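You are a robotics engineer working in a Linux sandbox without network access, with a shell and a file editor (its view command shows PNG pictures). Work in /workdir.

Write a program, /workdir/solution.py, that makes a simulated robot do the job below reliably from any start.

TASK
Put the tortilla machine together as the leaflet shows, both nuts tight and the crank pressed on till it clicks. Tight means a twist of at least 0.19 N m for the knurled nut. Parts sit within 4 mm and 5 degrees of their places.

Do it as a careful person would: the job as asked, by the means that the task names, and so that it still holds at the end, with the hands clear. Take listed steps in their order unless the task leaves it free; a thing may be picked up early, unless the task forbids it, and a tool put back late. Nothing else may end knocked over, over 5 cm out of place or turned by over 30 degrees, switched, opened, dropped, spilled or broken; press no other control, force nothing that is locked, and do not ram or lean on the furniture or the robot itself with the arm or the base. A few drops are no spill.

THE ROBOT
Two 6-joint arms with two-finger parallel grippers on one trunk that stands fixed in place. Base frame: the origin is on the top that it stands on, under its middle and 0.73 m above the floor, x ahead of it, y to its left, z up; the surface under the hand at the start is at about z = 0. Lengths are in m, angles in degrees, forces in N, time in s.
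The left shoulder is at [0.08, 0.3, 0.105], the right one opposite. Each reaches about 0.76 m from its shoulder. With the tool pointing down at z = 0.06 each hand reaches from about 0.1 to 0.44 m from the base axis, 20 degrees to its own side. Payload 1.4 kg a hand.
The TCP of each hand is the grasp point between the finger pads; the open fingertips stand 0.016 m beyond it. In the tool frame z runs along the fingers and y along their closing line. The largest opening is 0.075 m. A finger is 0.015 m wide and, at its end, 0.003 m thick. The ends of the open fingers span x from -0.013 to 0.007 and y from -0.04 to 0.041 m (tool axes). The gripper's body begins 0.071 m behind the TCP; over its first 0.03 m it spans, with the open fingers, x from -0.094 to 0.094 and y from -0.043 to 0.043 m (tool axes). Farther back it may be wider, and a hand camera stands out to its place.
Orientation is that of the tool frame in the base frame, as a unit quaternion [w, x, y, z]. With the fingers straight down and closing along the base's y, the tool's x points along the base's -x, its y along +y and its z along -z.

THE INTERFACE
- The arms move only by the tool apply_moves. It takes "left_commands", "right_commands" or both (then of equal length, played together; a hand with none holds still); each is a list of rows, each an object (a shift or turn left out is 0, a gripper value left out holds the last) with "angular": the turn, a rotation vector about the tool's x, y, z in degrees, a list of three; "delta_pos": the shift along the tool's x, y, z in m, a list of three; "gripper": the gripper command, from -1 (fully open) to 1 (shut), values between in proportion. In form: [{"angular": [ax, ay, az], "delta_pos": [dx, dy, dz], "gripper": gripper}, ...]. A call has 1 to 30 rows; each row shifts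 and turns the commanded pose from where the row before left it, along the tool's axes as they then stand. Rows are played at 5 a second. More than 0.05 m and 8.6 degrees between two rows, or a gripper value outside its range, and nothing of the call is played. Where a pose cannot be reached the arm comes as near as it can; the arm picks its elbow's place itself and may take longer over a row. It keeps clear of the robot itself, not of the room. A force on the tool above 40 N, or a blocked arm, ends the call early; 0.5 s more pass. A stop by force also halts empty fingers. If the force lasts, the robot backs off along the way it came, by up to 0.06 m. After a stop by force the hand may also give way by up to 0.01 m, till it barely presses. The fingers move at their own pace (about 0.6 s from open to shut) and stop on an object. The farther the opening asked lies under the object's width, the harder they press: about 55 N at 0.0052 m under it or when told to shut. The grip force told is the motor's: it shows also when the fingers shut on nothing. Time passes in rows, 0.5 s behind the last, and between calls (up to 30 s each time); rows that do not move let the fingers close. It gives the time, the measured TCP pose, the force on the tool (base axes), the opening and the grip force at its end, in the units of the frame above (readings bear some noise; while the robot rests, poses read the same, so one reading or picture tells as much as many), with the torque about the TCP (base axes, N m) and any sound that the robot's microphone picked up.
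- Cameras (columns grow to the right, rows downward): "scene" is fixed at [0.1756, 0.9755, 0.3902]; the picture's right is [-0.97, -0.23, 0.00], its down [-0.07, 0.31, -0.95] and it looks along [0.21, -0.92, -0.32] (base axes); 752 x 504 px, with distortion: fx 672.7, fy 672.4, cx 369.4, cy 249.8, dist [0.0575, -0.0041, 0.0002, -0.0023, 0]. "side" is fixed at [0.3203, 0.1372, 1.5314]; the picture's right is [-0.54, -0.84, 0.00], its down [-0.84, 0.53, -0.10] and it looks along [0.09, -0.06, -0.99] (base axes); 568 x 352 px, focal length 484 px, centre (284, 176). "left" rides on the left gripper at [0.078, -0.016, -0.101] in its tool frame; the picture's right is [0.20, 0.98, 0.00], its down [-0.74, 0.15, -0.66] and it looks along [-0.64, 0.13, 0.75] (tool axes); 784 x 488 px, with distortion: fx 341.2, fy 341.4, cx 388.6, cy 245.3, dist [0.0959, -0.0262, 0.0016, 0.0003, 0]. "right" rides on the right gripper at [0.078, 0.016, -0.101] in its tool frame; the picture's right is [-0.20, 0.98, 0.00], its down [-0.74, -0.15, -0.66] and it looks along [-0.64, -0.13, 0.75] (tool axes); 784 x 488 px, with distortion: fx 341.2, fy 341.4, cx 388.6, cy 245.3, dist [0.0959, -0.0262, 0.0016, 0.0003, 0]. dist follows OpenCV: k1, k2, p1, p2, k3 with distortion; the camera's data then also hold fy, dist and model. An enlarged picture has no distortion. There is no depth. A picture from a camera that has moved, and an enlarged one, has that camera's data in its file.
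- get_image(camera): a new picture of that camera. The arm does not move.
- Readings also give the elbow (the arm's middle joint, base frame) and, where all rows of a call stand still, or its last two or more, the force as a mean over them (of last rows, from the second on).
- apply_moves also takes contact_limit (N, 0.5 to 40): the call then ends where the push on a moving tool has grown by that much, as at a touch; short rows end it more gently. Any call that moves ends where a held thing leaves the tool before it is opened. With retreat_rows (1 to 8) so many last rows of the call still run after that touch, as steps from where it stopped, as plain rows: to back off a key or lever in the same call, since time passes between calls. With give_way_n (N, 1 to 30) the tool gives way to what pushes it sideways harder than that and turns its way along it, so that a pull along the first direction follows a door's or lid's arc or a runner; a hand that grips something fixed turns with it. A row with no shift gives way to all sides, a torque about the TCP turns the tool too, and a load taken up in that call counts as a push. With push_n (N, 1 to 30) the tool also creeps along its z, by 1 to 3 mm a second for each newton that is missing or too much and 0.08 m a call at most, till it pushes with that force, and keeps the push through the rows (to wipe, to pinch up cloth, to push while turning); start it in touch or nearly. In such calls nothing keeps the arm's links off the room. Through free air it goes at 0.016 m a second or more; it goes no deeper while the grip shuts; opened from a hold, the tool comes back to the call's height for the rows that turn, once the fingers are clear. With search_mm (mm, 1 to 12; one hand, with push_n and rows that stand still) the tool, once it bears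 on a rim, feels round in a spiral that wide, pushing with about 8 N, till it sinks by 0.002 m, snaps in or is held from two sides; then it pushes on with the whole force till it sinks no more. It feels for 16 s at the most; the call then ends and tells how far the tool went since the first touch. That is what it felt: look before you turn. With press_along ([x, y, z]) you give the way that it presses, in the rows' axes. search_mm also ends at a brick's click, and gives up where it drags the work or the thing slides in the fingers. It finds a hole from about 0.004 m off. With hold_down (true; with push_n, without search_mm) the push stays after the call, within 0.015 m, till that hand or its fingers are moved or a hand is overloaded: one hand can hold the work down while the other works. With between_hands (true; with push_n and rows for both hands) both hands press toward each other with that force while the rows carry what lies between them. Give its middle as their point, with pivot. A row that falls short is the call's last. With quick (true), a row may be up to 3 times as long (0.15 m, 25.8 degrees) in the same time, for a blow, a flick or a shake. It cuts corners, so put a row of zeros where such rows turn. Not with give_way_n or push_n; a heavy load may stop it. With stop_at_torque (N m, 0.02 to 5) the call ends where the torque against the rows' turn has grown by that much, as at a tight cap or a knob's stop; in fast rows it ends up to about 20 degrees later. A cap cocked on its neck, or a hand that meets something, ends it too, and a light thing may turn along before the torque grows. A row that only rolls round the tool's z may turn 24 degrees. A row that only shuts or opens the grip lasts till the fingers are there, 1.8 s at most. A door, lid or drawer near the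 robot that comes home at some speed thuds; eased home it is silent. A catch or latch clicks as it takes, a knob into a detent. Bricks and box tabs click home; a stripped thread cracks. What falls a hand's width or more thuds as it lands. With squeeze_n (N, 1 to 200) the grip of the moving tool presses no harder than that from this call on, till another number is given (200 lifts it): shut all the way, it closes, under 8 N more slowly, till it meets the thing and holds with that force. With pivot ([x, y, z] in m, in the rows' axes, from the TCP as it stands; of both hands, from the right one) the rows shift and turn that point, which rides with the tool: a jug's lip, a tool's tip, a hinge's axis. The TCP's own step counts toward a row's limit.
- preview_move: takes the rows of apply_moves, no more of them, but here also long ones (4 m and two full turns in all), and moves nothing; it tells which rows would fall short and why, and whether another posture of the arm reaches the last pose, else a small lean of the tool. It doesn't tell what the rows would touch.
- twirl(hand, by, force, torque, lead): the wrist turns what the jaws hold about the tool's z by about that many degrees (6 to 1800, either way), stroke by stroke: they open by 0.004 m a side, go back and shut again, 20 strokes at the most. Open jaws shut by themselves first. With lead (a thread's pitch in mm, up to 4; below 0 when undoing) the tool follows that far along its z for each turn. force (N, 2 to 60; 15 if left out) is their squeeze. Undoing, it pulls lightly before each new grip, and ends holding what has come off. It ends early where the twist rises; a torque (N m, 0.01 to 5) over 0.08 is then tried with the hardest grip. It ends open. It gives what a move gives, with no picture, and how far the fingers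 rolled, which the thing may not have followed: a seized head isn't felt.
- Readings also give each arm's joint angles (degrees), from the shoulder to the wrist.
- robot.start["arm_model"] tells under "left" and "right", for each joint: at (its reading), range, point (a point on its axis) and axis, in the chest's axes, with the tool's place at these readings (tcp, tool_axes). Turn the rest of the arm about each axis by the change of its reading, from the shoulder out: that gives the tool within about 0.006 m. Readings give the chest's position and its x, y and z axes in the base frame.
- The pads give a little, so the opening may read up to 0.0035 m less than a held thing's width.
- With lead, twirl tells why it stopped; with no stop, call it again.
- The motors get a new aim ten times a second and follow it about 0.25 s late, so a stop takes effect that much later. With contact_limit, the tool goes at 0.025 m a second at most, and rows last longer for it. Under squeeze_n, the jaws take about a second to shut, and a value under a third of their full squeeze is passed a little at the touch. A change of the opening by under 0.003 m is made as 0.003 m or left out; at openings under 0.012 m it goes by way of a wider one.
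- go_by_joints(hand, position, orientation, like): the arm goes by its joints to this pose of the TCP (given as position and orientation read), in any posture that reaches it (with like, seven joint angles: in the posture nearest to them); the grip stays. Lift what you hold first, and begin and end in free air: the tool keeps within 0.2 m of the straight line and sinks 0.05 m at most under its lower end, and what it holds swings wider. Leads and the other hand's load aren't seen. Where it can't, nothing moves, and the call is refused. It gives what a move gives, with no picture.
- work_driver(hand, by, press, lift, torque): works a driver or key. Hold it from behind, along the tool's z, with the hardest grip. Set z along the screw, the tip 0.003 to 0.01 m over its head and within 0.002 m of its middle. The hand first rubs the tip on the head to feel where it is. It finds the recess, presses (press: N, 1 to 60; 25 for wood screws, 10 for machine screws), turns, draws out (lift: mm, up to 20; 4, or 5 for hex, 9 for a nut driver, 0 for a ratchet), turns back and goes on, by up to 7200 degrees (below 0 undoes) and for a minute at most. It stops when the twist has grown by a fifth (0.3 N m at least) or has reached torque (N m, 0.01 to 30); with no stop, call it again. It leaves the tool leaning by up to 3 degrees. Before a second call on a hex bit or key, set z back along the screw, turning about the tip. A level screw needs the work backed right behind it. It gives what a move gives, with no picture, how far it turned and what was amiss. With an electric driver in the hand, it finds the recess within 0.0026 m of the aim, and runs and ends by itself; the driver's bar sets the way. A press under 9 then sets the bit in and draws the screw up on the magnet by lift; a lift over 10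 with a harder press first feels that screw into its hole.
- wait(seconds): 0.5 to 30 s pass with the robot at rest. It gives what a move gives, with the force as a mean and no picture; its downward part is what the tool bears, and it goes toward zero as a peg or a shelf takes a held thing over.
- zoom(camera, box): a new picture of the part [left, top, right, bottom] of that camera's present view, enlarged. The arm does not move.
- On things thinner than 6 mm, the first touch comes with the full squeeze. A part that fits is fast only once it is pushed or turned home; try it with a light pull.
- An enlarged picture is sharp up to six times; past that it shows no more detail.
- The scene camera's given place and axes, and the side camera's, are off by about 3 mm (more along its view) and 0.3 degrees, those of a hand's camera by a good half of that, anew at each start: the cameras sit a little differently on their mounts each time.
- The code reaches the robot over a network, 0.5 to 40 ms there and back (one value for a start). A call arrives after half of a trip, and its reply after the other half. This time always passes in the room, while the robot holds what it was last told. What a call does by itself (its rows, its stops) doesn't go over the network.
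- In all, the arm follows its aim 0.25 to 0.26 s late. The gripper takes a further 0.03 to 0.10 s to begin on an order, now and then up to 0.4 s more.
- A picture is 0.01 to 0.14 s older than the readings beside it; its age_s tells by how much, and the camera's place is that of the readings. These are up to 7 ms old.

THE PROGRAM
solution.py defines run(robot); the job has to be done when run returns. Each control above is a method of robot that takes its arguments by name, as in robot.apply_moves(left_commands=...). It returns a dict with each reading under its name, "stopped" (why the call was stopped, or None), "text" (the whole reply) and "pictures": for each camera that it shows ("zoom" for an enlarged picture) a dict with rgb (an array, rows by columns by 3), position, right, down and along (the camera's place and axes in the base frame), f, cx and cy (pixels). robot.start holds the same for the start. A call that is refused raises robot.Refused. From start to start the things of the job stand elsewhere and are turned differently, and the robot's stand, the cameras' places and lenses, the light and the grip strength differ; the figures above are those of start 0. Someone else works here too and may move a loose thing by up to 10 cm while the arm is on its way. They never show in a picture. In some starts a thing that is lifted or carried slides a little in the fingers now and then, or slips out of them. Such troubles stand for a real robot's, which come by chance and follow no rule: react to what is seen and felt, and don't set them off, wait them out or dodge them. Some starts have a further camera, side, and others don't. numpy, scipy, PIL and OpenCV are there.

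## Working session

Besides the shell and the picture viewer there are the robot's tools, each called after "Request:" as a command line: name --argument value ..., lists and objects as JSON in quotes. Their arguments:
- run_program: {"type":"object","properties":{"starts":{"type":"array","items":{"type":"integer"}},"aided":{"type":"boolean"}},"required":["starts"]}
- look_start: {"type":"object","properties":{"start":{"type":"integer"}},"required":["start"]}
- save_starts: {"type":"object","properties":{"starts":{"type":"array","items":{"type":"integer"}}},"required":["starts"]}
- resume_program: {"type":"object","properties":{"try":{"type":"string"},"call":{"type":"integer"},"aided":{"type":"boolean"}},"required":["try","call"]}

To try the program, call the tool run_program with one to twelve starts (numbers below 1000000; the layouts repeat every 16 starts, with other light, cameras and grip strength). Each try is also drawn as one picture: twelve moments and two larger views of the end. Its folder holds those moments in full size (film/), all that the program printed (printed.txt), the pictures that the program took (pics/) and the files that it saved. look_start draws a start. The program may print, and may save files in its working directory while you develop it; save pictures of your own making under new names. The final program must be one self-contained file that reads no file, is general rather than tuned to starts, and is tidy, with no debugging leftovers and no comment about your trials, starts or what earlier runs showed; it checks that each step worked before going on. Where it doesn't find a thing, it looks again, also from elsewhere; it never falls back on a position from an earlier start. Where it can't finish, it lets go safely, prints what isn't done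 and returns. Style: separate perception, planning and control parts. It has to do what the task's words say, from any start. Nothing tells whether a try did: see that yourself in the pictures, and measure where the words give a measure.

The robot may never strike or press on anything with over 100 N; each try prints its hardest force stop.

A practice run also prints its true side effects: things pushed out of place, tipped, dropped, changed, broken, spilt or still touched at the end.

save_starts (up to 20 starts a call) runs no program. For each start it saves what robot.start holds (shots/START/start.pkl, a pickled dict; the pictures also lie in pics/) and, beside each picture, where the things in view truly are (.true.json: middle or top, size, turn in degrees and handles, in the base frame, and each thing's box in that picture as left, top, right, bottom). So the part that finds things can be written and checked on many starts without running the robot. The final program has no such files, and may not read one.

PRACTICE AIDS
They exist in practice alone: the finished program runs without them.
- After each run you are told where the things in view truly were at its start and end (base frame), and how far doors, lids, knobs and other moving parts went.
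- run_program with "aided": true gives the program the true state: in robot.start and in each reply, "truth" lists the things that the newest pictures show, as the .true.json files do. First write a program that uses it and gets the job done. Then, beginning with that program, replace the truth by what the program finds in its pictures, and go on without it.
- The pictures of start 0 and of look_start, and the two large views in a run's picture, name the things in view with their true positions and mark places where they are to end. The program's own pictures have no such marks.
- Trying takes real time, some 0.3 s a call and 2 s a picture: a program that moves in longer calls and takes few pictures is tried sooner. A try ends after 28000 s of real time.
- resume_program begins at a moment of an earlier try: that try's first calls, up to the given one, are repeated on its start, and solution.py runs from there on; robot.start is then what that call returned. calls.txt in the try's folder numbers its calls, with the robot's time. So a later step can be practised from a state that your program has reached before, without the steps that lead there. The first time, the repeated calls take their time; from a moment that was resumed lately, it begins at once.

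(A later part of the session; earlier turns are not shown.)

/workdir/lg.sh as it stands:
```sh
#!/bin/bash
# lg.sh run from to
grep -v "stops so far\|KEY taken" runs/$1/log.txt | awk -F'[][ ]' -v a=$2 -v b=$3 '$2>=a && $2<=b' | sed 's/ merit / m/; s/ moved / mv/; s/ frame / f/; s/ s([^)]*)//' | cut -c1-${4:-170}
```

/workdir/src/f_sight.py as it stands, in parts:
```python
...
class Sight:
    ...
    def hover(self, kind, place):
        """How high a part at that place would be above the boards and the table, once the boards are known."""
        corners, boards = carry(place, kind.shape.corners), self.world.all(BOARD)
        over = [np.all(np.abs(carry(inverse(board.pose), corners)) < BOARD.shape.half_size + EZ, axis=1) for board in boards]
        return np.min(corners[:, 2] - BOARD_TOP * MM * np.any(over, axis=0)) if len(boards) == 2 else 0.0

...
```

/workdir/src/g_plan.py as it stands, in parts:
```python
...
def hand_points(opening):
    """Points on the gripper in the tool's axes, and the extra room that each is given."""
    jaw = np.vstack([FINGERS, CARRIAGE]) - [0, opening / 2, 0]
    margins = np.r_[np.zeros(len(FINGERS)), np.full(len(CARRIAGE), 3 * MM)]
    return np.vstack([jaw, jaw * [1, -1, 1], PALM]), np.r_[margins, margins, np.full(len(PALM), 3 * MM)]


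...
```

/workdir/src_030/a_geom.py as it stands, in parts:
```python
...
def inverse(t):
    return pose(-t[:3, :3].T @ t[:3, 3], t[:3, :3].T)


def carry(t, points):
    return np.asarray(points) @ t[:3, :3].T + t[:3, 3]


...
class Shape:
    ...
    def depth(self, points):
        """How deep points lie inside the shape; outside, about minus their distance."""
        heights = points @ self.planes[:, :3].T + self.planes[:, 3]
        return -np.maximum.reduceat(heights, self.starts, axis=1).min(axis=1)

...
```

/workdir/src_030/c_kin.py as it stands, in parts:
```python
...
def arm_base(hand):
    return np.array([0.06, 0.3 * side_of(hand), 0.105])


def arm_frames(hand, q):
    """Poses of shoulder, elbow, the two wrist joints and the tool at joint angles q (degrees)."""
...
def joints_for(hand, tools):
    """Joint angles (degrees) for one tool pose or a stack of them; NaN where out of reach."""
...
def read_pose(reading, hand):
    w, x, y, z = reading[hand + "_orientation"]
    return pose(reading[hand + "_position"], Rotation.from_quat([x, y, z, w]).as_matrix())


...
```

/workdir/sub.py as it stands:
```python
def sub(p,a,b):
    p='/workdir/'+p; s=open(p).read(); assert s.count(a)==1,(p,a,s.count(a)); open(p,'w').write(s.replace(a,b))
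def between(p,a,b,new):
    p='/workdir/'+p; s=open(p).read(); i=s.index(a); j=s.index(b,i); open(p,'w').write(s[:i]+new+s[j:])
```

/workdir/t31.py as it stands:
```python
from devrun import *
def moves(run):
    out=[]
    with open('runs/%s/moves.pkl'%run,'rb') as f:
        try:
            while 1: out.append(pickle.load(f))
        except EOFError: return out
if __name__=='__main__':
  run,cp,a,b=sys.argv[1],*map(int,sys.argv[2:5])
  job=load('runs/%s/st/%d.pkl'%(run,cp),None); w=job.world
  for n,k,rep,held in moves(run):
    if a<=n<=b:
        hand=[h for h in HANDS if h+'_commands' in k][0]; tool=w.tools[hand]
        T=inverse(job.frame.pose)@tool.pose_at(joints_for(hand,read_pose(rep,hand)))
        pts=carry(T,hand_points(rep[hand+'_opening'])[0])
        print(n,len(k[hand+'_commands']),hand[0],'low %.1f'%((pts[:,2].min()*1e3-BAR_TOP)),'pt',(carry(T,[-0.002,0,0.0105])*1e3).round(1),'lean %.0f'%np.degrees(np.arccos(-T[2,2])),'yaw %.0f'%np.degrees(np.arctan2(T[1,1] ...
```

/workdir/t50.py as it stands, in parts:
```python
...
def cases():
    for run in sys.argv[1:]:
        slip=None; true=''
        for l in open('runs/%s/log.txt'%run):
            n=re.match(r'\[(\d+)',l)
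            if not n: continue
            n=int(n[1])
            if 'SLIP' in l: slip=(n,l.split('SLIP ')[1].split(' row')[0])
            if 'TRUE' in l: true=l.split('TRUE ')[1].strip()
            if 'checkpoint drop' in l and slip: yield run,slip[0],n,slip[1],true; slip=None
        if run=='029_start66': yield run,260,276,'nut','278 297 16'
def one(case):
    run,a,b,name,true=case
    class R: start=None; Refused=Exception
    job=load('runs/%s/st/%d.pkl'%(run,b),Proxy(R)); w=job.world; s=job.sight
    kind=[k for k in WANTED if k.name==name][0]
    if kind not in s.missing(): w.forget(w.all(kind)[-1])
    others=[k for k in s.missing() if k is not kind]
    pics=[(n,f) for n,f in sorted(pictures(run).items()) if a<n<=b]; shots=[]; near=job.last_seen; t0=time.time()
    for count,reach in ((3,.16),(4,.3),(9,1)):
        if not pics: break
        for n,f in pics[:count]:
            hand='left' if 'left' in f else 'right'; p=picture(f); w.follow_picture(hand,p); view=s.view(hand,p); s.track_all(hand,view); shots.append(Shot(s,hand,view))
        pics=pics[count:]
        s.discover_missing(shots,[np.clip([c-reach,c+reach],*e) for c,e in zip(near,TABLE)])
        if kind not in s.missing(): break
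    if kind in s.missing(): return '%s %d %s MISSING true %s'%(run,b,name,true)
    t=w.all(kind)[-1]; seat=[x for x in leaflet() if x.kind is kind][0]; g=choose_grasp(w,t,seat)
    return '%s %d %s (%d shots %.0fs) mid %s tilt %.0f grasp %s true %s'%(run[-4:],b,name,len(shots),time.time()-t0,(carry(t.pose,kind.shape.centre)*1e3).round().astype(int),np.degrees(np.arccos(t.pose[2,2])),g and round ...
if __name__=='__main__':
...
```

View /workdir/v/a.jpg

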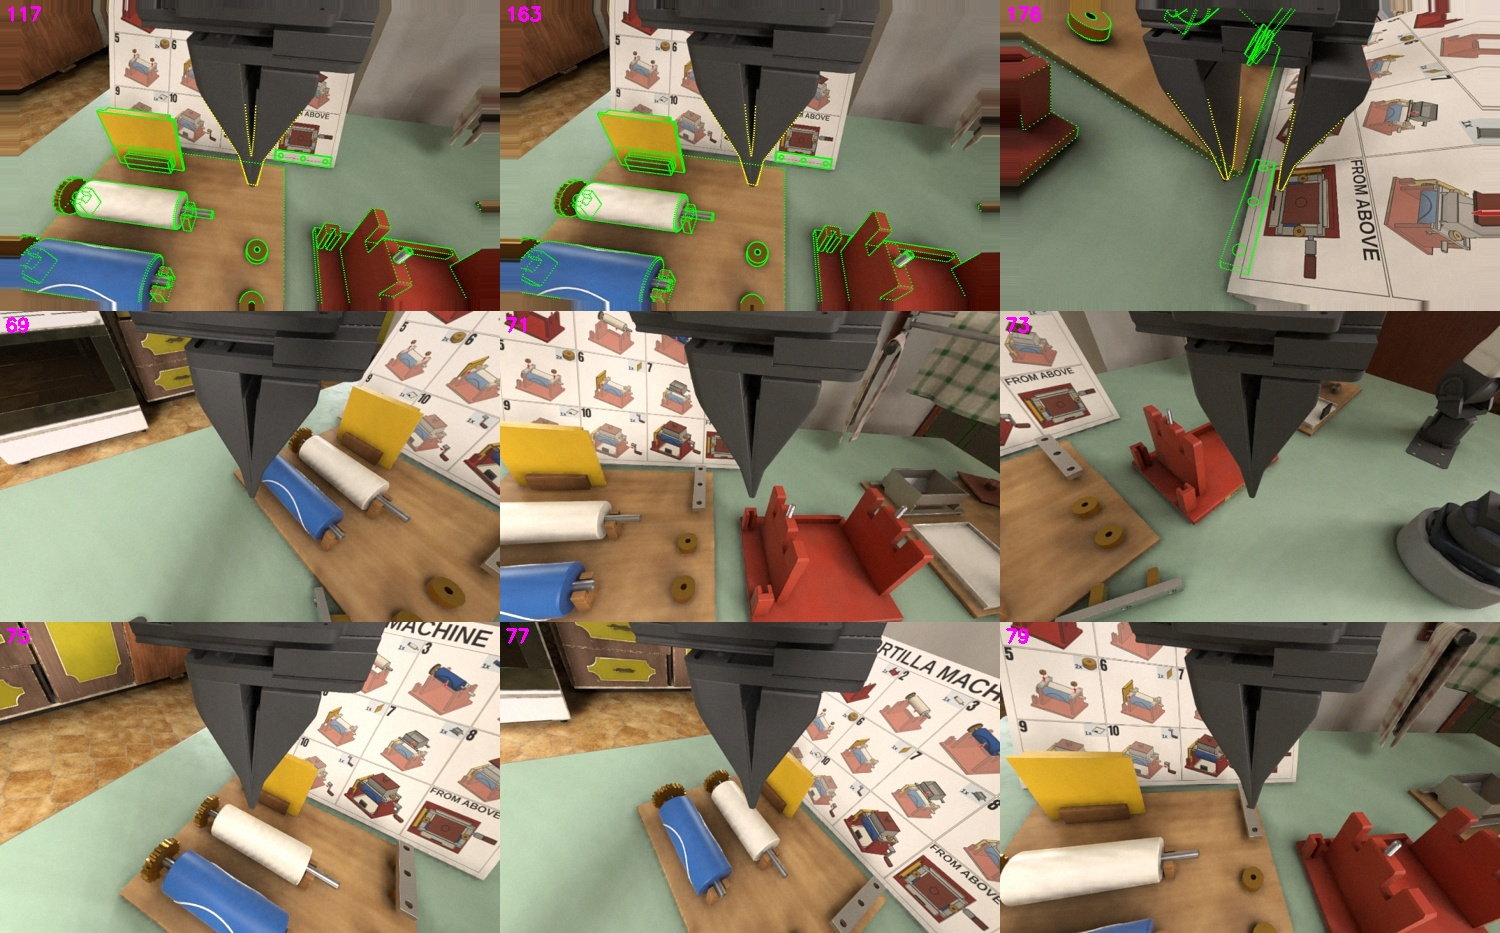

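```bash
cd /workdir && ./lg.sh 031_start3208 38 250 150 | grep -v "look [lr].* m0.[6-9]" | cut -c1-150; echo; ./lg.sh 031_start4812 38 350 150 | grep -v "look [lr].* m0.[6-9]" | cut -c1-150
```

```text
[38 49s] survey f[1 1 0] 0; whit [-3  2  2] 1; blue [-3  2  2] 1; bar [-2  4  1] 1; bar [ 1  2 -1] 2; guard [-2  4  0] 1; hopper [ 6  0 -4] 0; lid [ 4
[38 49s] == checkpoint survey cpu 69 mem 328
[42 85s] approach chaos left c5.6 rel0.0 w12.0 (37.2 -4.0 101.6|179.3 0.0 15.7) 
[46 92s]  fingers l 0.0 -> 11.8 F 51.6
[50 105s] CHAOS drop gear guard (199.1 -206.4 24.8|-70.9 -0.3 0.4)
[51 106s]  fingers l 47.0 -> 46.6 F 0.1
[52 107s]  fingers l 47.0 -> 46.6 F 0.3
[53 108s] == checkpoint toppled cpu 72 mem 328
[53 108s] search [ 198. -207.   26.] ['gear guard']
[61 125s] searched; missing []
[61 125s] approach: no grasp
[61 125s] look again gear guard
[67 143s] approach: no grasp
[71 149s] approach gear guard right c2.5 rel0.0 w3.5 (-2.0 -18.5 96.8|0.0 127.3 127.3) MEETING (295.9 -12.2 182.8|-40.6 -4.6 -4.3)
[75 156s]  fingers r 0.0 -> 3.0 F 52.1
[83 167s] approach gear guard left c1.2 rel12.0 w12.0 (-38.8 -4.0 100.9|0.0 170.0 0.0) 
[87 174s]  fingers l 0.0 -> 11.8 F 51.8
[101 195s]  lower 41.5->11.0: 40.1 [-4.  3. -1.]
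[105 207s]  wiggle False
[109 213s]  lookout True [50. -2. 95. 68. 90. 60.]
[118 221s]  lower 41.5->11.0: 11.3 [ 1. -1.  0.]
[123 225s] DONE gear guard (-3.6 95.0 14.8|1.3 0.2 0.0)
[123 225s]    TRUE [('guard', [324, 122, 61], -90.0, 1)]
[123 225s] == checkpoint after cpu 86 mem 328
[123 225s] approach: no grasp
[128 237s] approach chaos left c9.1 rel0.0 w3.0 (-6.3 49.5 46.6|0.0 130.0 0.0) MEETING (235.0 50.8 238.6|-92.5 85.2 17.9)
[132 244s]  fingers l 0.0 -> 2.6 F 52.1
[137 255s]  look l hopper m0.59  mv(-0.7 -0.1 0.4|0.2 1.2 0.7) at (-90.7 27.5 243.8|-93.3 86.3 16.1) fram 0.63/395
[141 261s] approach chaos right c4.0 rel0.0 w10.0 (40.0 -56.5 -5.1|-7.9 7.9 89.8) 
[144 266s]  fingers r 0.0 -> 9.2 F 51.9
[151 286s] CHAOS drop hopper (196.9 -203.2 70.3|155.8 88.1 0.0)
[152 287s]  fingers r 45.0 -> 45.1 F 0.0
[153 288s]  fingers r 45.0 -> 45.1 F 0.0
[154 290s] == checkpoint toppled cpu 95 mem 328
[154 290s] search [ 199. -205.   73.] ['hopper']
[161 307s] searched; missing []
[161 307s] approach: no grasp
[161 307s] approach: no grasp
[161 307s] look again hopper
[164 319s]  look l hopper m0.50  mv(2.1 -1.5 0.3|0.4 0.4 0.3) at (-131.5 -237.8 53.2|-155.4 -89.6 -0.5) fram 0.66/2030
[167 327s] approach: no grasp
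[175 340s] approach hopper right c6.4 rel0.0 w10.0 (40.0 -61.5 -4.1|-23.5 23.5 87.8) MEETING (224.6 -36.2 239.0|-94.6 6.0 -41.2)
[179 347s]  fingers r 0.0 -> 9.2 F 51.7
[187 361s] approach hopper left c2.3 rel0.0 w3.0 (-35.4 -5.7 47.7|-104.1 104.1 37.9) 
[191 367s]  fingers l 0.0 -> 2.6 F 51.7
[200 389s]  lookout True [30. -2. 95. 68. 75. 30.]
[216 407s]  lower 11.5->-1.0: 0.8 [ 2. -1. -0.]
[221 412s] DONE hopper (0.2 0.6 105.0|-0.1 0.6 179.9)
[221 412s]    TRUE [('hopper', [326, 33, 131], 90.0, 0), ('lid', [506, -371, 25], -35.0, 0)]
[221 412s] == checkpoint after cpu 115 mem 328

[38 50s] survey f[ 1  3 -1] 0; whit [0 3 1] 0; blue [0 3 2] 0; bar [ 2  4 -1] 1; bar [ 2  3 -1] 0; guard [ 1  4 -1] 1; hopper [ 4  0 -3] 1; lid [-6  4
[38 50s] == checkpoint survey cpu 67 mem 328
[38 50s] approach: no grasp
[42 86s] approach chaos left c8.3 rel0.0 w24.8 (-0.8 1.8 20.5|98.0 151.0 -0.0) MEETING (250.1 34.5 239.8|-57.1 21.1 82.2)
[45 91s]  fingers l 0.0 -> 23.2 F 54.5
[51 106s]  look r nut m0.32  mv(-0.1 0.3 0.5|0.1 0.2 -0.0) at (-75.3 -99.5 239.7|-56.4 20.4 81.5) fram 0.66/1891
[53 107s]  look r nut m0.21 NOT TAKEN mv(0.0 -0.0 0.0|-0.0 0.0 0.0) at (-75.3 -99.6 239.7|-56.4 20.4 81.5) fram 0.75/1806
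[53 107s] CHAOS trouble the nut is not where it was
[54 109s]  fingers l 0.0 -> 23.2 F 54.7
[64 127s]  lower 7.0->-1.0: 0.7 [ 2. -2.  2.]
[69 132s] DONE nut (0.3 -67.8 118.6|-0.5 0.1 135.0)
[69 132s]    TRUE [('nut', [325, 65, 126], -121.0, 0), ('nut', [289, 300, 16], -90.0, 0)]
[69 132s] == checkpoint after cpu 75 mem 328
[69 132s] approach: no grasp
[71 139s]  look l bearing bar m0.20 NOT TAKEN mv(0.1 0.4 0.0|-0.0 -0.0 0.0) at (114.7 207.8 9.1|0.7 -0.2 0.5) -
[71 139s] CHAOS trouble the bearing bar is not where it was
[75 144s] approach bearing bar left c2.3 rel0.0 w18.0 (-39.3 0.0 29.8|0.0 170.0 0.0) 
[78 149s]  fingers l 0.0 -> 17.4 F 54.9
[80 151s] PRINT bearing bar: no free way for the left hand
[80 151s] FAILED bearing bar 
[80 151s]    TRUE [('bar', [345, 339, 22], -89.0, 0), ('bar', [439, 288, 48], -90.0, 1)]
[81 156s]  fingers l 0.0 -> 17.1 F 55.2
[97 184s]  lower 22.5->-1.0: 26.9 [-1.  1. 23.]
[101 196s]  wiggle False
[105 202s]  lookout True [30. -2. 95. 68. 75.  0.]
[115 212s]  look r bearing bar m0.17 NOT TAKEN mv(-0.0 -0.0 -0.0|-0.0 -0.0 -0.0) at (-0.2 -65.6 105.7|1.6 -24.7 -0.2) fram 0.66/2013
[115 212s] PRINT bearing bar: a pose is out of reach
[115 212s] FAILED bearing bar 
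[115 212s]    TRUE [('bar', [345, 339, 22], -89.0, 0), ('bar', [316, 67, 131], -90.0, 40)]
[116 214s]  fingers l 0.0 -> 17.1 F 54.7
[125 230s]  lower 12.0->-1.0: 13.1 [-3.  4.  3.]
[129 241s]  wiggle False
[133 247s]  lookout True [ 30. -19. 109.  85.  75.   0.]
[137 251s]  look r bearing bar m0.49  mv(-0.7 -0.3 -0.0|-0.2 -0.4 -0.0) at (-146.4 -134.4 12.6|0.0 -0.8 -0.1) -
[138 252s]  lower 12.0->-1.0: 13.6 [-1. -0.  5.]
[142 264s]  wiggle False
[149 270s]  look r bearing bar m0.30  mv(0.0 0.0 -0.0|-0.0 -0.0 -0.0) at (-145.8 -133.1 12.8|0.1 -0.2 -0.0) -
[150 272s]  lower 12.0->-1.0: 13.4 [-2.  1.  8.]
[154 284s]  wiggle False
[161 289s]  look r bearing bar m0.28 NOT TAKEN mv(0.0 0.0 0.0|-0.0 -0.0 0.0) at (-144.9 -133.5 12.5|-0.1 -0.4 0.0) -
[162 291s]  lower 12.0->-1.0: 13.4 [ 1.  0. 10.]
[166 303s]  wiggle False
[170 306s] PRINT bearing bar: the free spot does not go in
[170 306s] FAILED bearing bar 
[170 306s]    TRUE [('bar', [345, 339, 22], -89.0, 0), ('bar', [184, 2, 21], -89.0, 3)]
[171 307s]  fingers l 0.0 -> 17.1 F 55.6
[171 307s] PRINT bearing bar: there is no place to set the bearing bar down
[171 307s] FAILED bearing bar 
[171 307s]    TRUE [('bar', [345, 339, 22], -89.0, 0), ('bar', [184, 2, 21], -89.0, 3)]
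[171 307s] == checkpoint after cpu 96 mem 328
[177 323s] approach chaos left c4.9 rel0.0 w12.0 (37.2 -4.0 101.6|179.3 0.0 15.7) 
[181 330s]  fingers l 0.0 -> 11.6 F 54.9
[183 332s] CHAOS trouble no free way for the left hand
[184 334s]  fingers l 0.0 -> 11.6 F 55.3
[192 350s]  lower 12.0->-1.0: 13.2 [1. 3. 6.]
[196 362s]  wiggle False
[200 370s]  lookout True [  1. -19. 110.  85.  75. -59.]
[205 375s]  lower 12.0->-1.0: 12.4 [0. 1. 7.]
[209 387s]  wiggle False
[217 394s]  lower 12.0->-1.0: 10.6 [ 2. -0.  4.]
[221 406s]  wiggle False
[230 414s]  lower 12.0->-1.0: 8.2 [ 0. -3.  7.]
[235 418s]  look l gear guard m0.05 NOT TAKEN mv(-0.0 0.1 -0.1|-0.1 0.0 0.0) at (-147.0 -178.1 -0.9|-0.0 -0.2 0.2) fram 0.77/201
[236 420s]  lookout True [ -0. -19. 110.  85.  75. -60.]
[237 420s]  look r gear guard m0.09 NOT TAKEN mv(0.0 -0.0 -0.1|0.0 -0.0 0.0) at (-147.0 -178.2 -1.1|0.0 -0.3 0.3) fram 0.63/486
[238 422s] PRINT gear guard: the gear guard is not where it was
[238 422s] FAILED gear guard 
[238 422s]    TRUE [('guard', [179, -49, 57], -90.0, 2)]
[239 423s]  fingers l 0.0 -> 0.0 F 42.4
[239 423s] look again gear guard
[242 434s]  look l gear guard m0.03 NOT TAKEN mv(0.0 -0.0 -0.0|-0.0 -0.0 0.0) at (-147.0 -178.2 -1.1|0.0 -0.3 0.3) fram 0.68/3147
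[245 442s]  look r gear guard m0.39 NOT TAKEN mv(0.0 0.0 0.0|-0.0 0.0 0.0) at (-147.0 -178.2 -1.0|0.0 -0.2 0.3) -
[245 442s] search [179. -44.  -0.] ['gear guard', 'bearing bar']
[251 449s] searched; missing []
[251 449s] approach: no grasp
[251 449s] look again gear guard
[257 472s]  look r gear guard m0.45  mv(-0.3 1.0 0.2|-0.1 -0.1 0.2) at (-143.7 -170.5 -0.7|3.5 121.7 127.9) -
[257 472s] approach: no grasp
[257 472s] approach: no grasp
[257 472s] PRINT gear guard: the gear guard cannot be gripped where it seems to lie
[257 472s] FAILED gear guard 
[257 472s]    TRUE [('guard', [179, -49, 57], -90.0, 2)]
[257 472s] search [182. -36.   0.] ['gear guard']
[265 491s] searched; missing []
[265 491s] approach: no grasp
[265 491s] look again gear guard
[271 512s] approach: no grasp
[275 520s] approach gear guard right c3.7 rel0.0 w3.5 (2.0 -18.5 96.8|-90.0 -0.0 0.0) MEETING (258.7 -50.0 223.4|-38.5 1.4 -19.8)
[279 527s]  fingers r 0.0 -> 3.2 F 54.4
[283 533s]  look r gear guard m0.26 NOT TAKEN mv(0.0 0.0 0.0|0.0 0.0 0.0) at (-65.6 -187.1 225.8|-38.2 0.9 -20.0) -
[284 537s]  lookout True [40. -8. 92. 83. 75. 30.]
[285 537s]  look l gear guard m0.38 NOT TAKEN mv(-0.0 -0.0 0.0|0.0 -0.0 -0.0) at (-64.5 -187.5 226.1|-38.3 0.9 -20.1) fram 0.64/2020
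[292 549s]  look l gear guard m0.56  mv(-0.6 -0.5 -0.2|0.0 0.1 -0.0) at (-70.2 -187.4 223.9|-38.5 1.0 -19.1) fram 0.76/1354
[292 549s] approach gear guard left c1.6 rel12.0 w12.0 (-39.4 -4.0 100.3|0.0 160.0 0.0) 
[296 555s]  fingers l 0.0 -> 11.6 F 55.1
[302 568s]  look l gear guard m0.56  mv(-0.5 0.3 0.3|0.2 -0.3 0.5) at (-69.4 -187.6 225.3|-38.7 0.5 -18.8) fram 0.75/1307
[309 579s]  look l gear guard m0.57  mv(-0.4 -0.4 -1.3|0.1 0.1 -0.2) at (-1.1 94.7 51.4|0.1 0.2 -0.4) fram 0.70/2932
[312 583s]  look l gear guard m0.56  mv(-0.2 0.1 -0.1|-0.1 0.1 0.1) at (-1.7 95.0 52.4|-0.1 0.3 -0.1) fram 0.71/2947
[315 588s]  look l gear guard m0.57  mv(-0.1 -0.4 -0.2|-0.1 0.1 -0.0) at (-0.6 94.6 53.3|-0.3 -0.0 0.2) fram 0.72/2975
[322 594s]  lower 41.5->11.0: 12.6 [1. 0. 1.]
[324 595s]  look l gear guard m0.54  mv(-0.3 0.7 -0.1|-0.0 0.0 0.2) at (0.1 94.7 24.4|-0.0 -0.2 -0.3) fram 0.73/2749
[327 598s] DONE gear guard (-2.0 94.7 13.6|0.3 -0.2 -0.2)
[327 598s]    TRUE [('guard', [179, -49, 57], -90.0, 2)]
[327 598s] == checkpoint after cpu 132 mem 328
```

```bash
cd /workdir && python - <<'E'
from t31 import *
for m in moves('031_start4812'):
    if m[0] in (123,125,126,138,190,192,205):
        r=m[2]; print(m[0],len(m[1].get('left_commands',[])),r['left_position'],r['left_joint angles'],r['left_contact_force'],r['left_elbow'],r['stopped'], [l for l in r['text'].split('\n') if not l.startswith(('left_','right_','left j','right j','chest','t:'))][:4], np.round(np.sum([c.get('delta_pos',[0,0,0]) for c in m[1].get('left_commands',[{}])],axis=0),4))
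E
python crop.py 031_start4812 124:0,0,784,488:o 137:o 191:o 204:o 235:o 242:o 2>&1 | tail -1; ls runs/031_start4812/ov | tr '\n' ' '
```

```text
123 7 [0.1366, -0.0062, 0.0357] [53.3, 41.6, 0.0, 90.5, 78.4, 53.4, 39.9] [3.4, -1.6, -0.4] [0.1771, 0.143, 0.3019] None [] [-0.  0.  0.]
125 2 [0.1384, -0.0065, 0.0366] [52.5, 42.6, 0.0, 90.1, 79.3, 51.9, 38.6] [-2.6, 4.4, 3.1] [0.1811, 0.142, 0.3] None [] [-0.  0.  0.]
126 12 [0.1375, -0.0054, 0.0371] [52.6, 42.7, 0.0, 90.0, 79.8, 51.9, 38.2] [0.3, -0.7, 1.6] [0.181, 0.1419, 0.2991] None [] [ 0. -0.  0.]
138 3 [0.1386, -0.0056, 0.0373] [52.3, 42.8, 0.0, 89.9, 79.9, 51.6, 38.2] [-1.4, -0.4, 5.3] [0.1822, 0.142, 0.299] None [] [-0.01  0.    0.  ]
190 7 [0.2098, -0.0656, 0.1215] [77.7, 19.6, 0.0, 84.7, 71.1, 99.1, -102.7] [-0.1, 0.0, 4.4] [0.083, 0.1941, 0.354] None [] [0. 0. 0.]
192 4 [0.212, -0.0663, 0.1189] [77.7, 20.4, 0.0, 84.3, 71.2, 99.6, -102.4] [0.6, 2.7, 6.1] [0.0839, 0.1901, 0.3522] None [] [-0.    0.    0.01]
205 2 [0.2097, -0.0684, 0.1195] [78.4, 20.8, 0.0, 83.9, 71.5, 100.6, -102.1] [0.4, 0.6, 7.4] [0.0831, 0.1879, 0.3521] None [] [-0.   -0.    0.01]
0004.jpg 0006.jpg 0008.jpg 0010.jpg 0012.jpg 0014.jpg 0016.jpg 0018.jpg 0020.jpg 0022.jpg 0024.jpg 0026.jpg 0028.jpg 0030.jpg 0032.jpg 0034.jpg 0036.jpg 0038.jpg 0040.jpg 0042.jpg 0047.jpg 0049.jpg 0051.jpg 0053.jpg 0057.jpg 0062.jpg 0066.jpg 0069.jpg 0071.jpg 0073.jpg 0075.jpg 0080.jpg 0083.jpg 0088.jpg 0092.jpg 0096.jpg 0103.jpg 0109.jpg 0110.jpg 0114.jpg 0115.jpg 0119.jpg 0124.jpg 0131.jpg 0136.jpg 0137.jpg 0144.jpg 0148.jpg 0149.jpg 0156.jpg 0160.jpg 0161.jpg 0168.jpg 0175.jpg 0177.jpg 0183.jpg 0186.jpg 0191.jpg 0198.jpg 0203.jpg 0204.jpg 0211.jpg 0215.jpg 0216.jpg 0223.jpg 0227.jpg 0228.jpg 0232.jpg 0235.jpg 0237.jpg 0242.jpg 0245.jpg 0247.jpg 0249.jpg 0251.jpg 0254.jpg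 0257.jpg 0260.jpg 0263.jpg 0265.jpg 0268.jpg 0271.jpg 0273.jpg 0275.jpg 0281.jpg 0283.jpg 0285.jpg 0288.jpg 0290.jpg 0292.jpg 0302.jpg 0304.jpg 0309.jpg 0312.jpg 0315.jpg 0324.jpg 0327.jpg 
```

View /workdir/v/a.jpg

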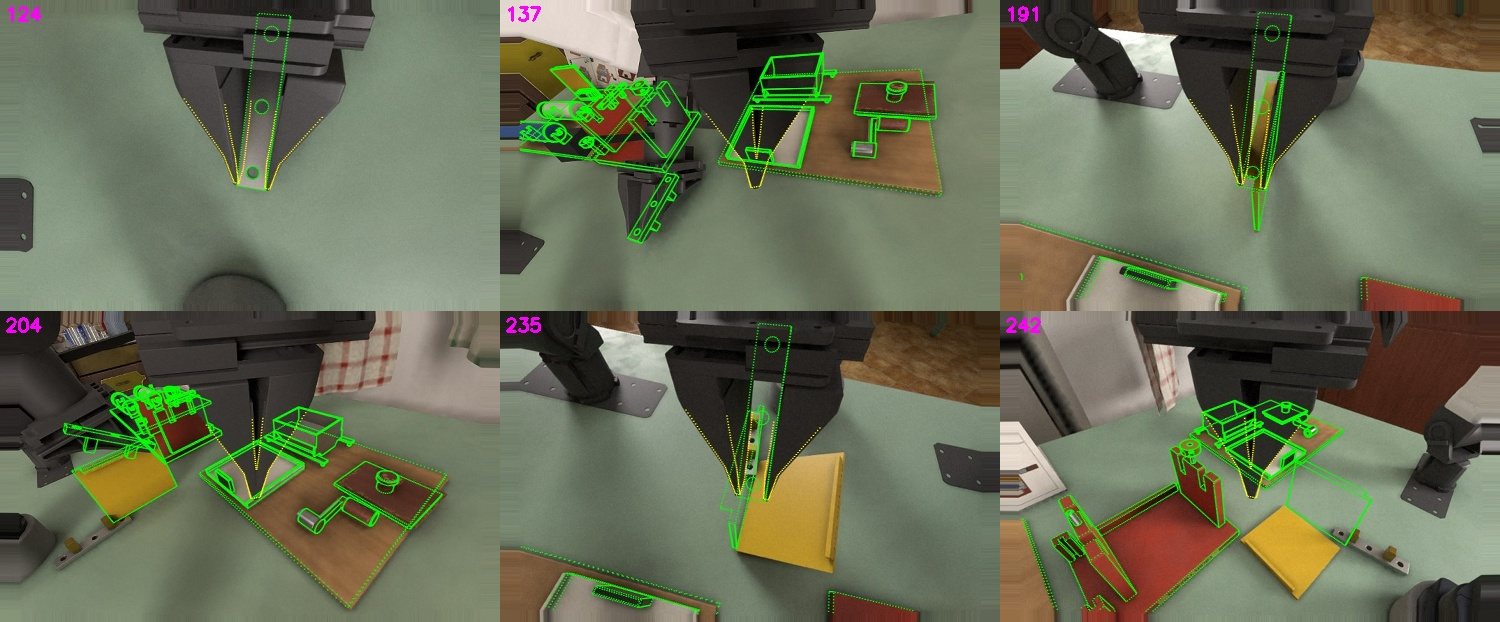

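```bash
cd /workdir && cat > t57.py <<'E'
"""clearance of the hand (as read) to the trunk and the arm feet over logged moves"""
from t31 import *
def clear(hand,rep):
    T=read_pose(rep,hand); pts,m=hand_points(rep[hand+'_opening']); q=joints_for(hand,T)
    if np.isnan(q).any(): return 99,99
    fr=arm_frames(hand,q); P=np.vstack([carry(T,pts),carry(fr[2],WRIST_PARTS)])
    a=-TRUNK.depth(P); b=min(-ARM_FOOT.depth(P-[*arm_base(h)[:2],0]).max() for h in HANDS)
    return a.min()*1e3,b*1e3,carry(inverse(T),P[a.argmin()])*1e3,P[a.argmin()]*1e3
for run in sys.argv[1:]:
    out=[]
    for m in moves(run):
        for h in HANDS:
            if h+'_commands' in m[1]: out.append((clear(h,m[2]),m[0],h[0],m[3]))
    a=min(out,key=lambda e:e[0][0]); b=min(out,key=lambda e:e[0][1])
    print(run,'trunk %.0f'%a[0][0],a[0][2].round(),a[0][3].round(),a[1:],'foot %.0f'%b[0][1],b[1:])
E
python t57.py 031_start4812 031_start3208 031_start1603 $(ls -d runs/02[5679]_start* | grep -v 10[01] | sed 's#runs/##')
```

```text
031_start4812 trunk 40 [-94.  43. -50.] [87. 33. 75.] (277, 'r', []) foot 41 (321, 'l', ['gear guard'])
031_start3208 trunk 16 [-128.  -55. -168.] [  8.  11. 174.] (168, 'r', []) foot 45 (145, 'l', ['hopper'])
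031_start1603 trunk 96 [  98.   16. -122.] [131. 118.  98.] (64, 'r', ['bearing bar']) foot 45 (202, 'r', ['nut'])
025_start16 trunk 41 [  98.   31. -123.] [ 44. -69. 126.] (843, 'l', ['hopper']) foot 26 (501, 'r', [])
025_start18 trunk 59 [-95. -19. -80.] [106.  81.  72.] (445, 'l', []) foot 28 (318, 'l', [])
025_start22 trunk 43 [  72.  -31. -120.] [ 74.  20. 151.] (436, 'l', []) foot 32 (70, 'l', [])
025_start25 trunk 42 [-41. -43. -78.] [ 80.  -7. 132.] (411, 'l', []) foot 18 (72, 'l', [])
025_start29 trunk 40 [-41. -43. -78.] [ 82.  -3. 125.] (430, 'l', []) foot 20 (74, 'l', [])
026_start32 trunk 54 [ -42.  -32. -160.] [ 85.  11. 158.] (514, 'l', []) foot 27 (71, 'l', [])
026_start35 trunk 49 [-90. -43. -78.] [ 90.   5. 125.] (485, 'l', []) foot 32 (69, 'l', [])
026_start36 trunk 33 [ -9.  43. -49.] [82.  3. 99.] (483, 'r', ['slide']) foot 12 (206, 'l', [])
026_start43 trunk 44 [-95. -20. -78.] [84. 64. 80.] (469, 'l', []) foot 24 (465, 'l', [])
026_start46 trunk 139 [  1.  43. -49.] [ 123. -160.  216.] (23, 'r', []) foot 73 (35, 'r', [])
027_start46 trunk 114 [ 98.  30. -95.] [ 96.  65. 222.] (310, 'l', ['nut']) foot 42 (72, 'l', [])
027_start49 trunk 48 [-51. -43. -78.] [ 91.  -1. 123.] (449, 'l', []) foot 25 (78, 'l', [])
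027_start53 trunk 47 [ 10.  43. -53.] [ 94.   7. 101.] (380, 'r', ['slide']) foot 31 (68, 'l', [])
027_start55 trunk 41 [ 10.  43. -53.] [ 86.  15. 103.] (444, 'r', ['slide']) foot 28 (69, 'l', [])
027_start58 trunk 44 [ 10.  43. -53.] [ 88.  18. 100.] (397, 'r', ['slide']) foot 20 (167, 'r', [])
027_start63 trunk 137 [ -1. -43. -49.] [123. 157. 213.] (5, 'l', []) foot 26 (108, 'l', [])
029_start66 trunk 115 [  96.   31. -100.] [  59. -137.  291.] (275, 'r', []) foot 56 (96, 'l', [])
029_start68 trunk 32 [  1.  43. -49.] [ 39.  49. 144.] (417, 'r', ['slide']) foot 23 (161, 'l', [])
029_start70 trunk 44 [  72.  -31. -120.] [ 75.  17. 150.] (440, 'l', []) foot 30 (88, 'l', [])
029_start73 trunk 40 [-41. -43. -78.] [ 81.  -4. 127.] (420, 'l', []) foot 19 (75, 'l', [])
029_start76 trunk 44 [-94. -29. -49.] [90. 66. 68.] (467, 'l', []) foot 22 (430, 'r', ['slide'])
029_start78 trunk 30 [-48.  43. -49.] [ 75.  -4. 108.] (472, 'r', ['slide']) foot 41 (73, 'l', [])
```

```bash
cd /workdir && python - <<'E'
from sub import *
sub('t50.py','''            if 'SLIP' in l: slip=(n,l.split('SLIP ')[1].split(' row')[0])''','''            if 'SLIP' in l: slip=(n,l.split('SLIP ')[1].split(' row')[0])
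            if 'CHAOS drop' in l: slip=(n,l.split('CHAOS drop ')[1].split(' (')[0]); true=l.split('CHAOS drop ')[1].strip()''')
sub('t50.py',"if 'checkpoint drop' in l and slip:","if ('checkpoint drop' in l or 'checkpoint toppled' in l) and slip:")
sub('t50.py',"def one(case):","EV=[]\nwrap(Sight,'refine',None,lambda s,out,shots,kind,g:EV.append('%d:%.2f/%.0f'%(len(shots),out[0],s.hover(kind,out[1])*1e3)))\ndef one(case):\n    EV.clear(); return one_(case)+' EV '+' '.join(EV)\ndef one_(case):")
sub('t50.py',"true[:90])","true[:60])")
E
timeout 560 python t50.py 029_start66 029_start1008 029_start1011 029_start1013 031_start1603 2>&1 | cut -c1-200
```

```text
rt66 276 nut (7 shots 23s) mid [282 295  15] tilt 179 grasp None true 278 297 16 EV 7:0.43/-1
1008 53 crank (2 shots 4s) mid [ 293 -302   17] tilt 1 grasp 2.4 true [('crank', [296, -299, 18], -2.0, 90)] EV 2:0.17/-1
1008 70 slide (3 shots 7s) mid [ 330 -189   24] tilt 0 grasp 0.0 true [('slide', [332, -184, 23], -97.0, 0)] EV 3:1.04/1
1008 88 lid (3 shots 7s) mid [ 396 -347   25] tilt 1 grasp 0.9 true [('lid', [399, -345, 25], -118.0, 0), ('slide', [332, -184,  EV 3:0.66/-1
1008 106 hopper (3 shots 11s) mid [ 462 -178   32] tilt 1 grasp 0.6 true [('hopper', [465, -173, 33], -89.0, 1), ('lid', [399, -345,  EV 3:0.95/-1
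1008 124 gear guard (3 shots 11s) mid [463 270  25] tilt 76 grasp None true [('guard', [463, 273, 25], -13.0, 77)] EV 3:0.78/-0
1008 154 bearing bar (3 shots 9s) mid [530 203  14] tilt 40 grasp 4.9 true [('bar', [446, 172, 45], 153.0, 10), ('bar', [432, 434, 22], EV 3:0.15/0
1008 173 bearing bar (3 shots 9s) mid [435 432  23] tilt 1 grasp 1.3 true [('bar', [446, 172, 45], 153.0, 10), ('bar', [432, 434, 22], EV 3:0.95/0
1008 190 blue roller (3 shots 7s) mid [331 339  33] tilt 0 grasp None true [('roller', [375, 353, 35], 180.0, 90), ('roller', [295, 364 EV 3:0.79/1
1011 55 crank (3 shots 5s) mid [ 329 -331   17] tilt 2 grasp 2.3 true [('crank', [331, -328, 18], 7.0, 90)] EV 3:0.50/-1
1011 76 slide (3 shots 8s) mid [335 -92  38] tilt 15 grasp 0.1 true [('slide', [339, -95, 34], -87.0, 13)] EV 3:0.82/3
1011 95 lid (3 shots 4s) mid [ 453 -420   22] tilt 6 grasp 0.8 true [('lid', [455, -415, 22], -20.0, 7), ('slide', [339, -95, 34 EV 3:0.80/-0
1011 115 hopper (3 shots 7s) mid [ 461 -162   34] tilt 0 grasp 1.7 true [('hopper', [462, -161, 34], -88.0, 0), ('lid', [455, -415,  EV 3:1.00/-0
1011 133 gear guard (3 shots 8s) mid [466 346  38] tilt 74 grasp None true [('guard', [466, 343, 38], -6.0, 75)] EV 3:0.97/5
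1011 151 nut (3 shots 9s) mid [351 264  14] tilt 0 grasp 1.5 true [('nut', [351, 261, 16], -89.0, 0), ('nut', [296, 261, 16],  EV 3:1.43/-1
1011 168 nut (3 shots 8s) mid [267 220   8] tilt 10 grasp 1.6 true [('nut', [351, 261, 16], -89.0, 0), ('nut', [267, 216, 9], 1 EV 3:0.83/1
1011 224 blue roller (3 shots 7s) mid [300 430  36] tilt 1 grasp 0.4 true [('roller', [379, 415, 35], -179.0, 90), ('roller', [299, 42 EV 3:0.76/5
1011 270 white roller (3 shots 10s) mid [380 422  36] tilt 1 grasp 0.1 true [('roller', [379, 415, 35], -179.0, 90), ('roller', [298, 42 EV 3:0.83/6 3:0.88/3
1013 54 crank (3 shots 5s) mid [ 297 -327   18] tilt 2 grasp 1.6 true [('crank', [298, -324, 18], -15.0, 90)] EV 3:0.68/0
1013 71 slide (3 shots 8s) mid [ 387 -114   27] tilt 2 grasp 0.0 true [('slide', [388, -113, 25], -99.0, 2)] EV 3:0.82/1
1013 88 lid (3 shots 5s) mid [ 524 -410   22] tilt 7 grasp 3.1 true [('lid', [524, -406, 23], 48.0, 7), ('slide', [388, -113, 25 EV 3:0.64/-1
1013 105 hopper (3 shots 9s) mid [ 482 -186   39] tilt 8 grasp 0.9 true [('hopper', [482, -183, 39], -99.0, 8), ('lid', [524, -406,  EV 3:0.87/-1
1013 151 gear guard (3 shots 7s) mid [462 390  10] tilt 103 grasp None true [('guard', [437, 378, 34], 180.0, 85)] EV 3:0.82/-20
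1013 169 nut (3 shots 7s) mid [343 189  15] tilt 180 grasp None true [('nut', [339, 188, 16], 113.0, 180), ('nut', [289, 200, 16] EV 3:1.33/-0
1013 187 nut (3 shots 7s) mid [322 160  13] tilt 139 grasp None true [('nut', [339, 188, 16], 113.0, 180), ('nut', [318, 160, 14] EV 3:0.74/-3
1013 204 bearing bar (3 shots 7s) mid [401 167  21] tilt 0 grasp 3.0 true [('bar', [396, 166, 22], -87.0, 0), ('bar', [440, 188, 22],  EV 3:1.17/-0
1013 221 bearing bar (3 shots 8s) mid [477 233  21] tilt 1 grasp 2.2 true [('bar', [396, 166, 22], -87.0, 0), ('bar', [472, 234, 22],  EV 3:1.29/-1
1013 242 blue roller (3 shots 8s) mid [335 352  33] tilt 1 grasp None true [('roller', [376, 353, 35], 0.0, 90), ('roller', [330, 352,  EV 3:0.74/1
1603 81 bearing bar (7 shots 13s) mid [543 203   8] tilt 53 grasp None true bearing bar (241.7 274.8 28.5|-71.7 -41.0 50.4) EV 3:-0.20/4 7:0.39/-5
1603 213 nut (3 shots 7s) mid [296 283  15] tilt 180 grasp None true nut (288.0 282.4 34.2|-89.5 -155.3 -0.6) EV 3:1.15/-0
```

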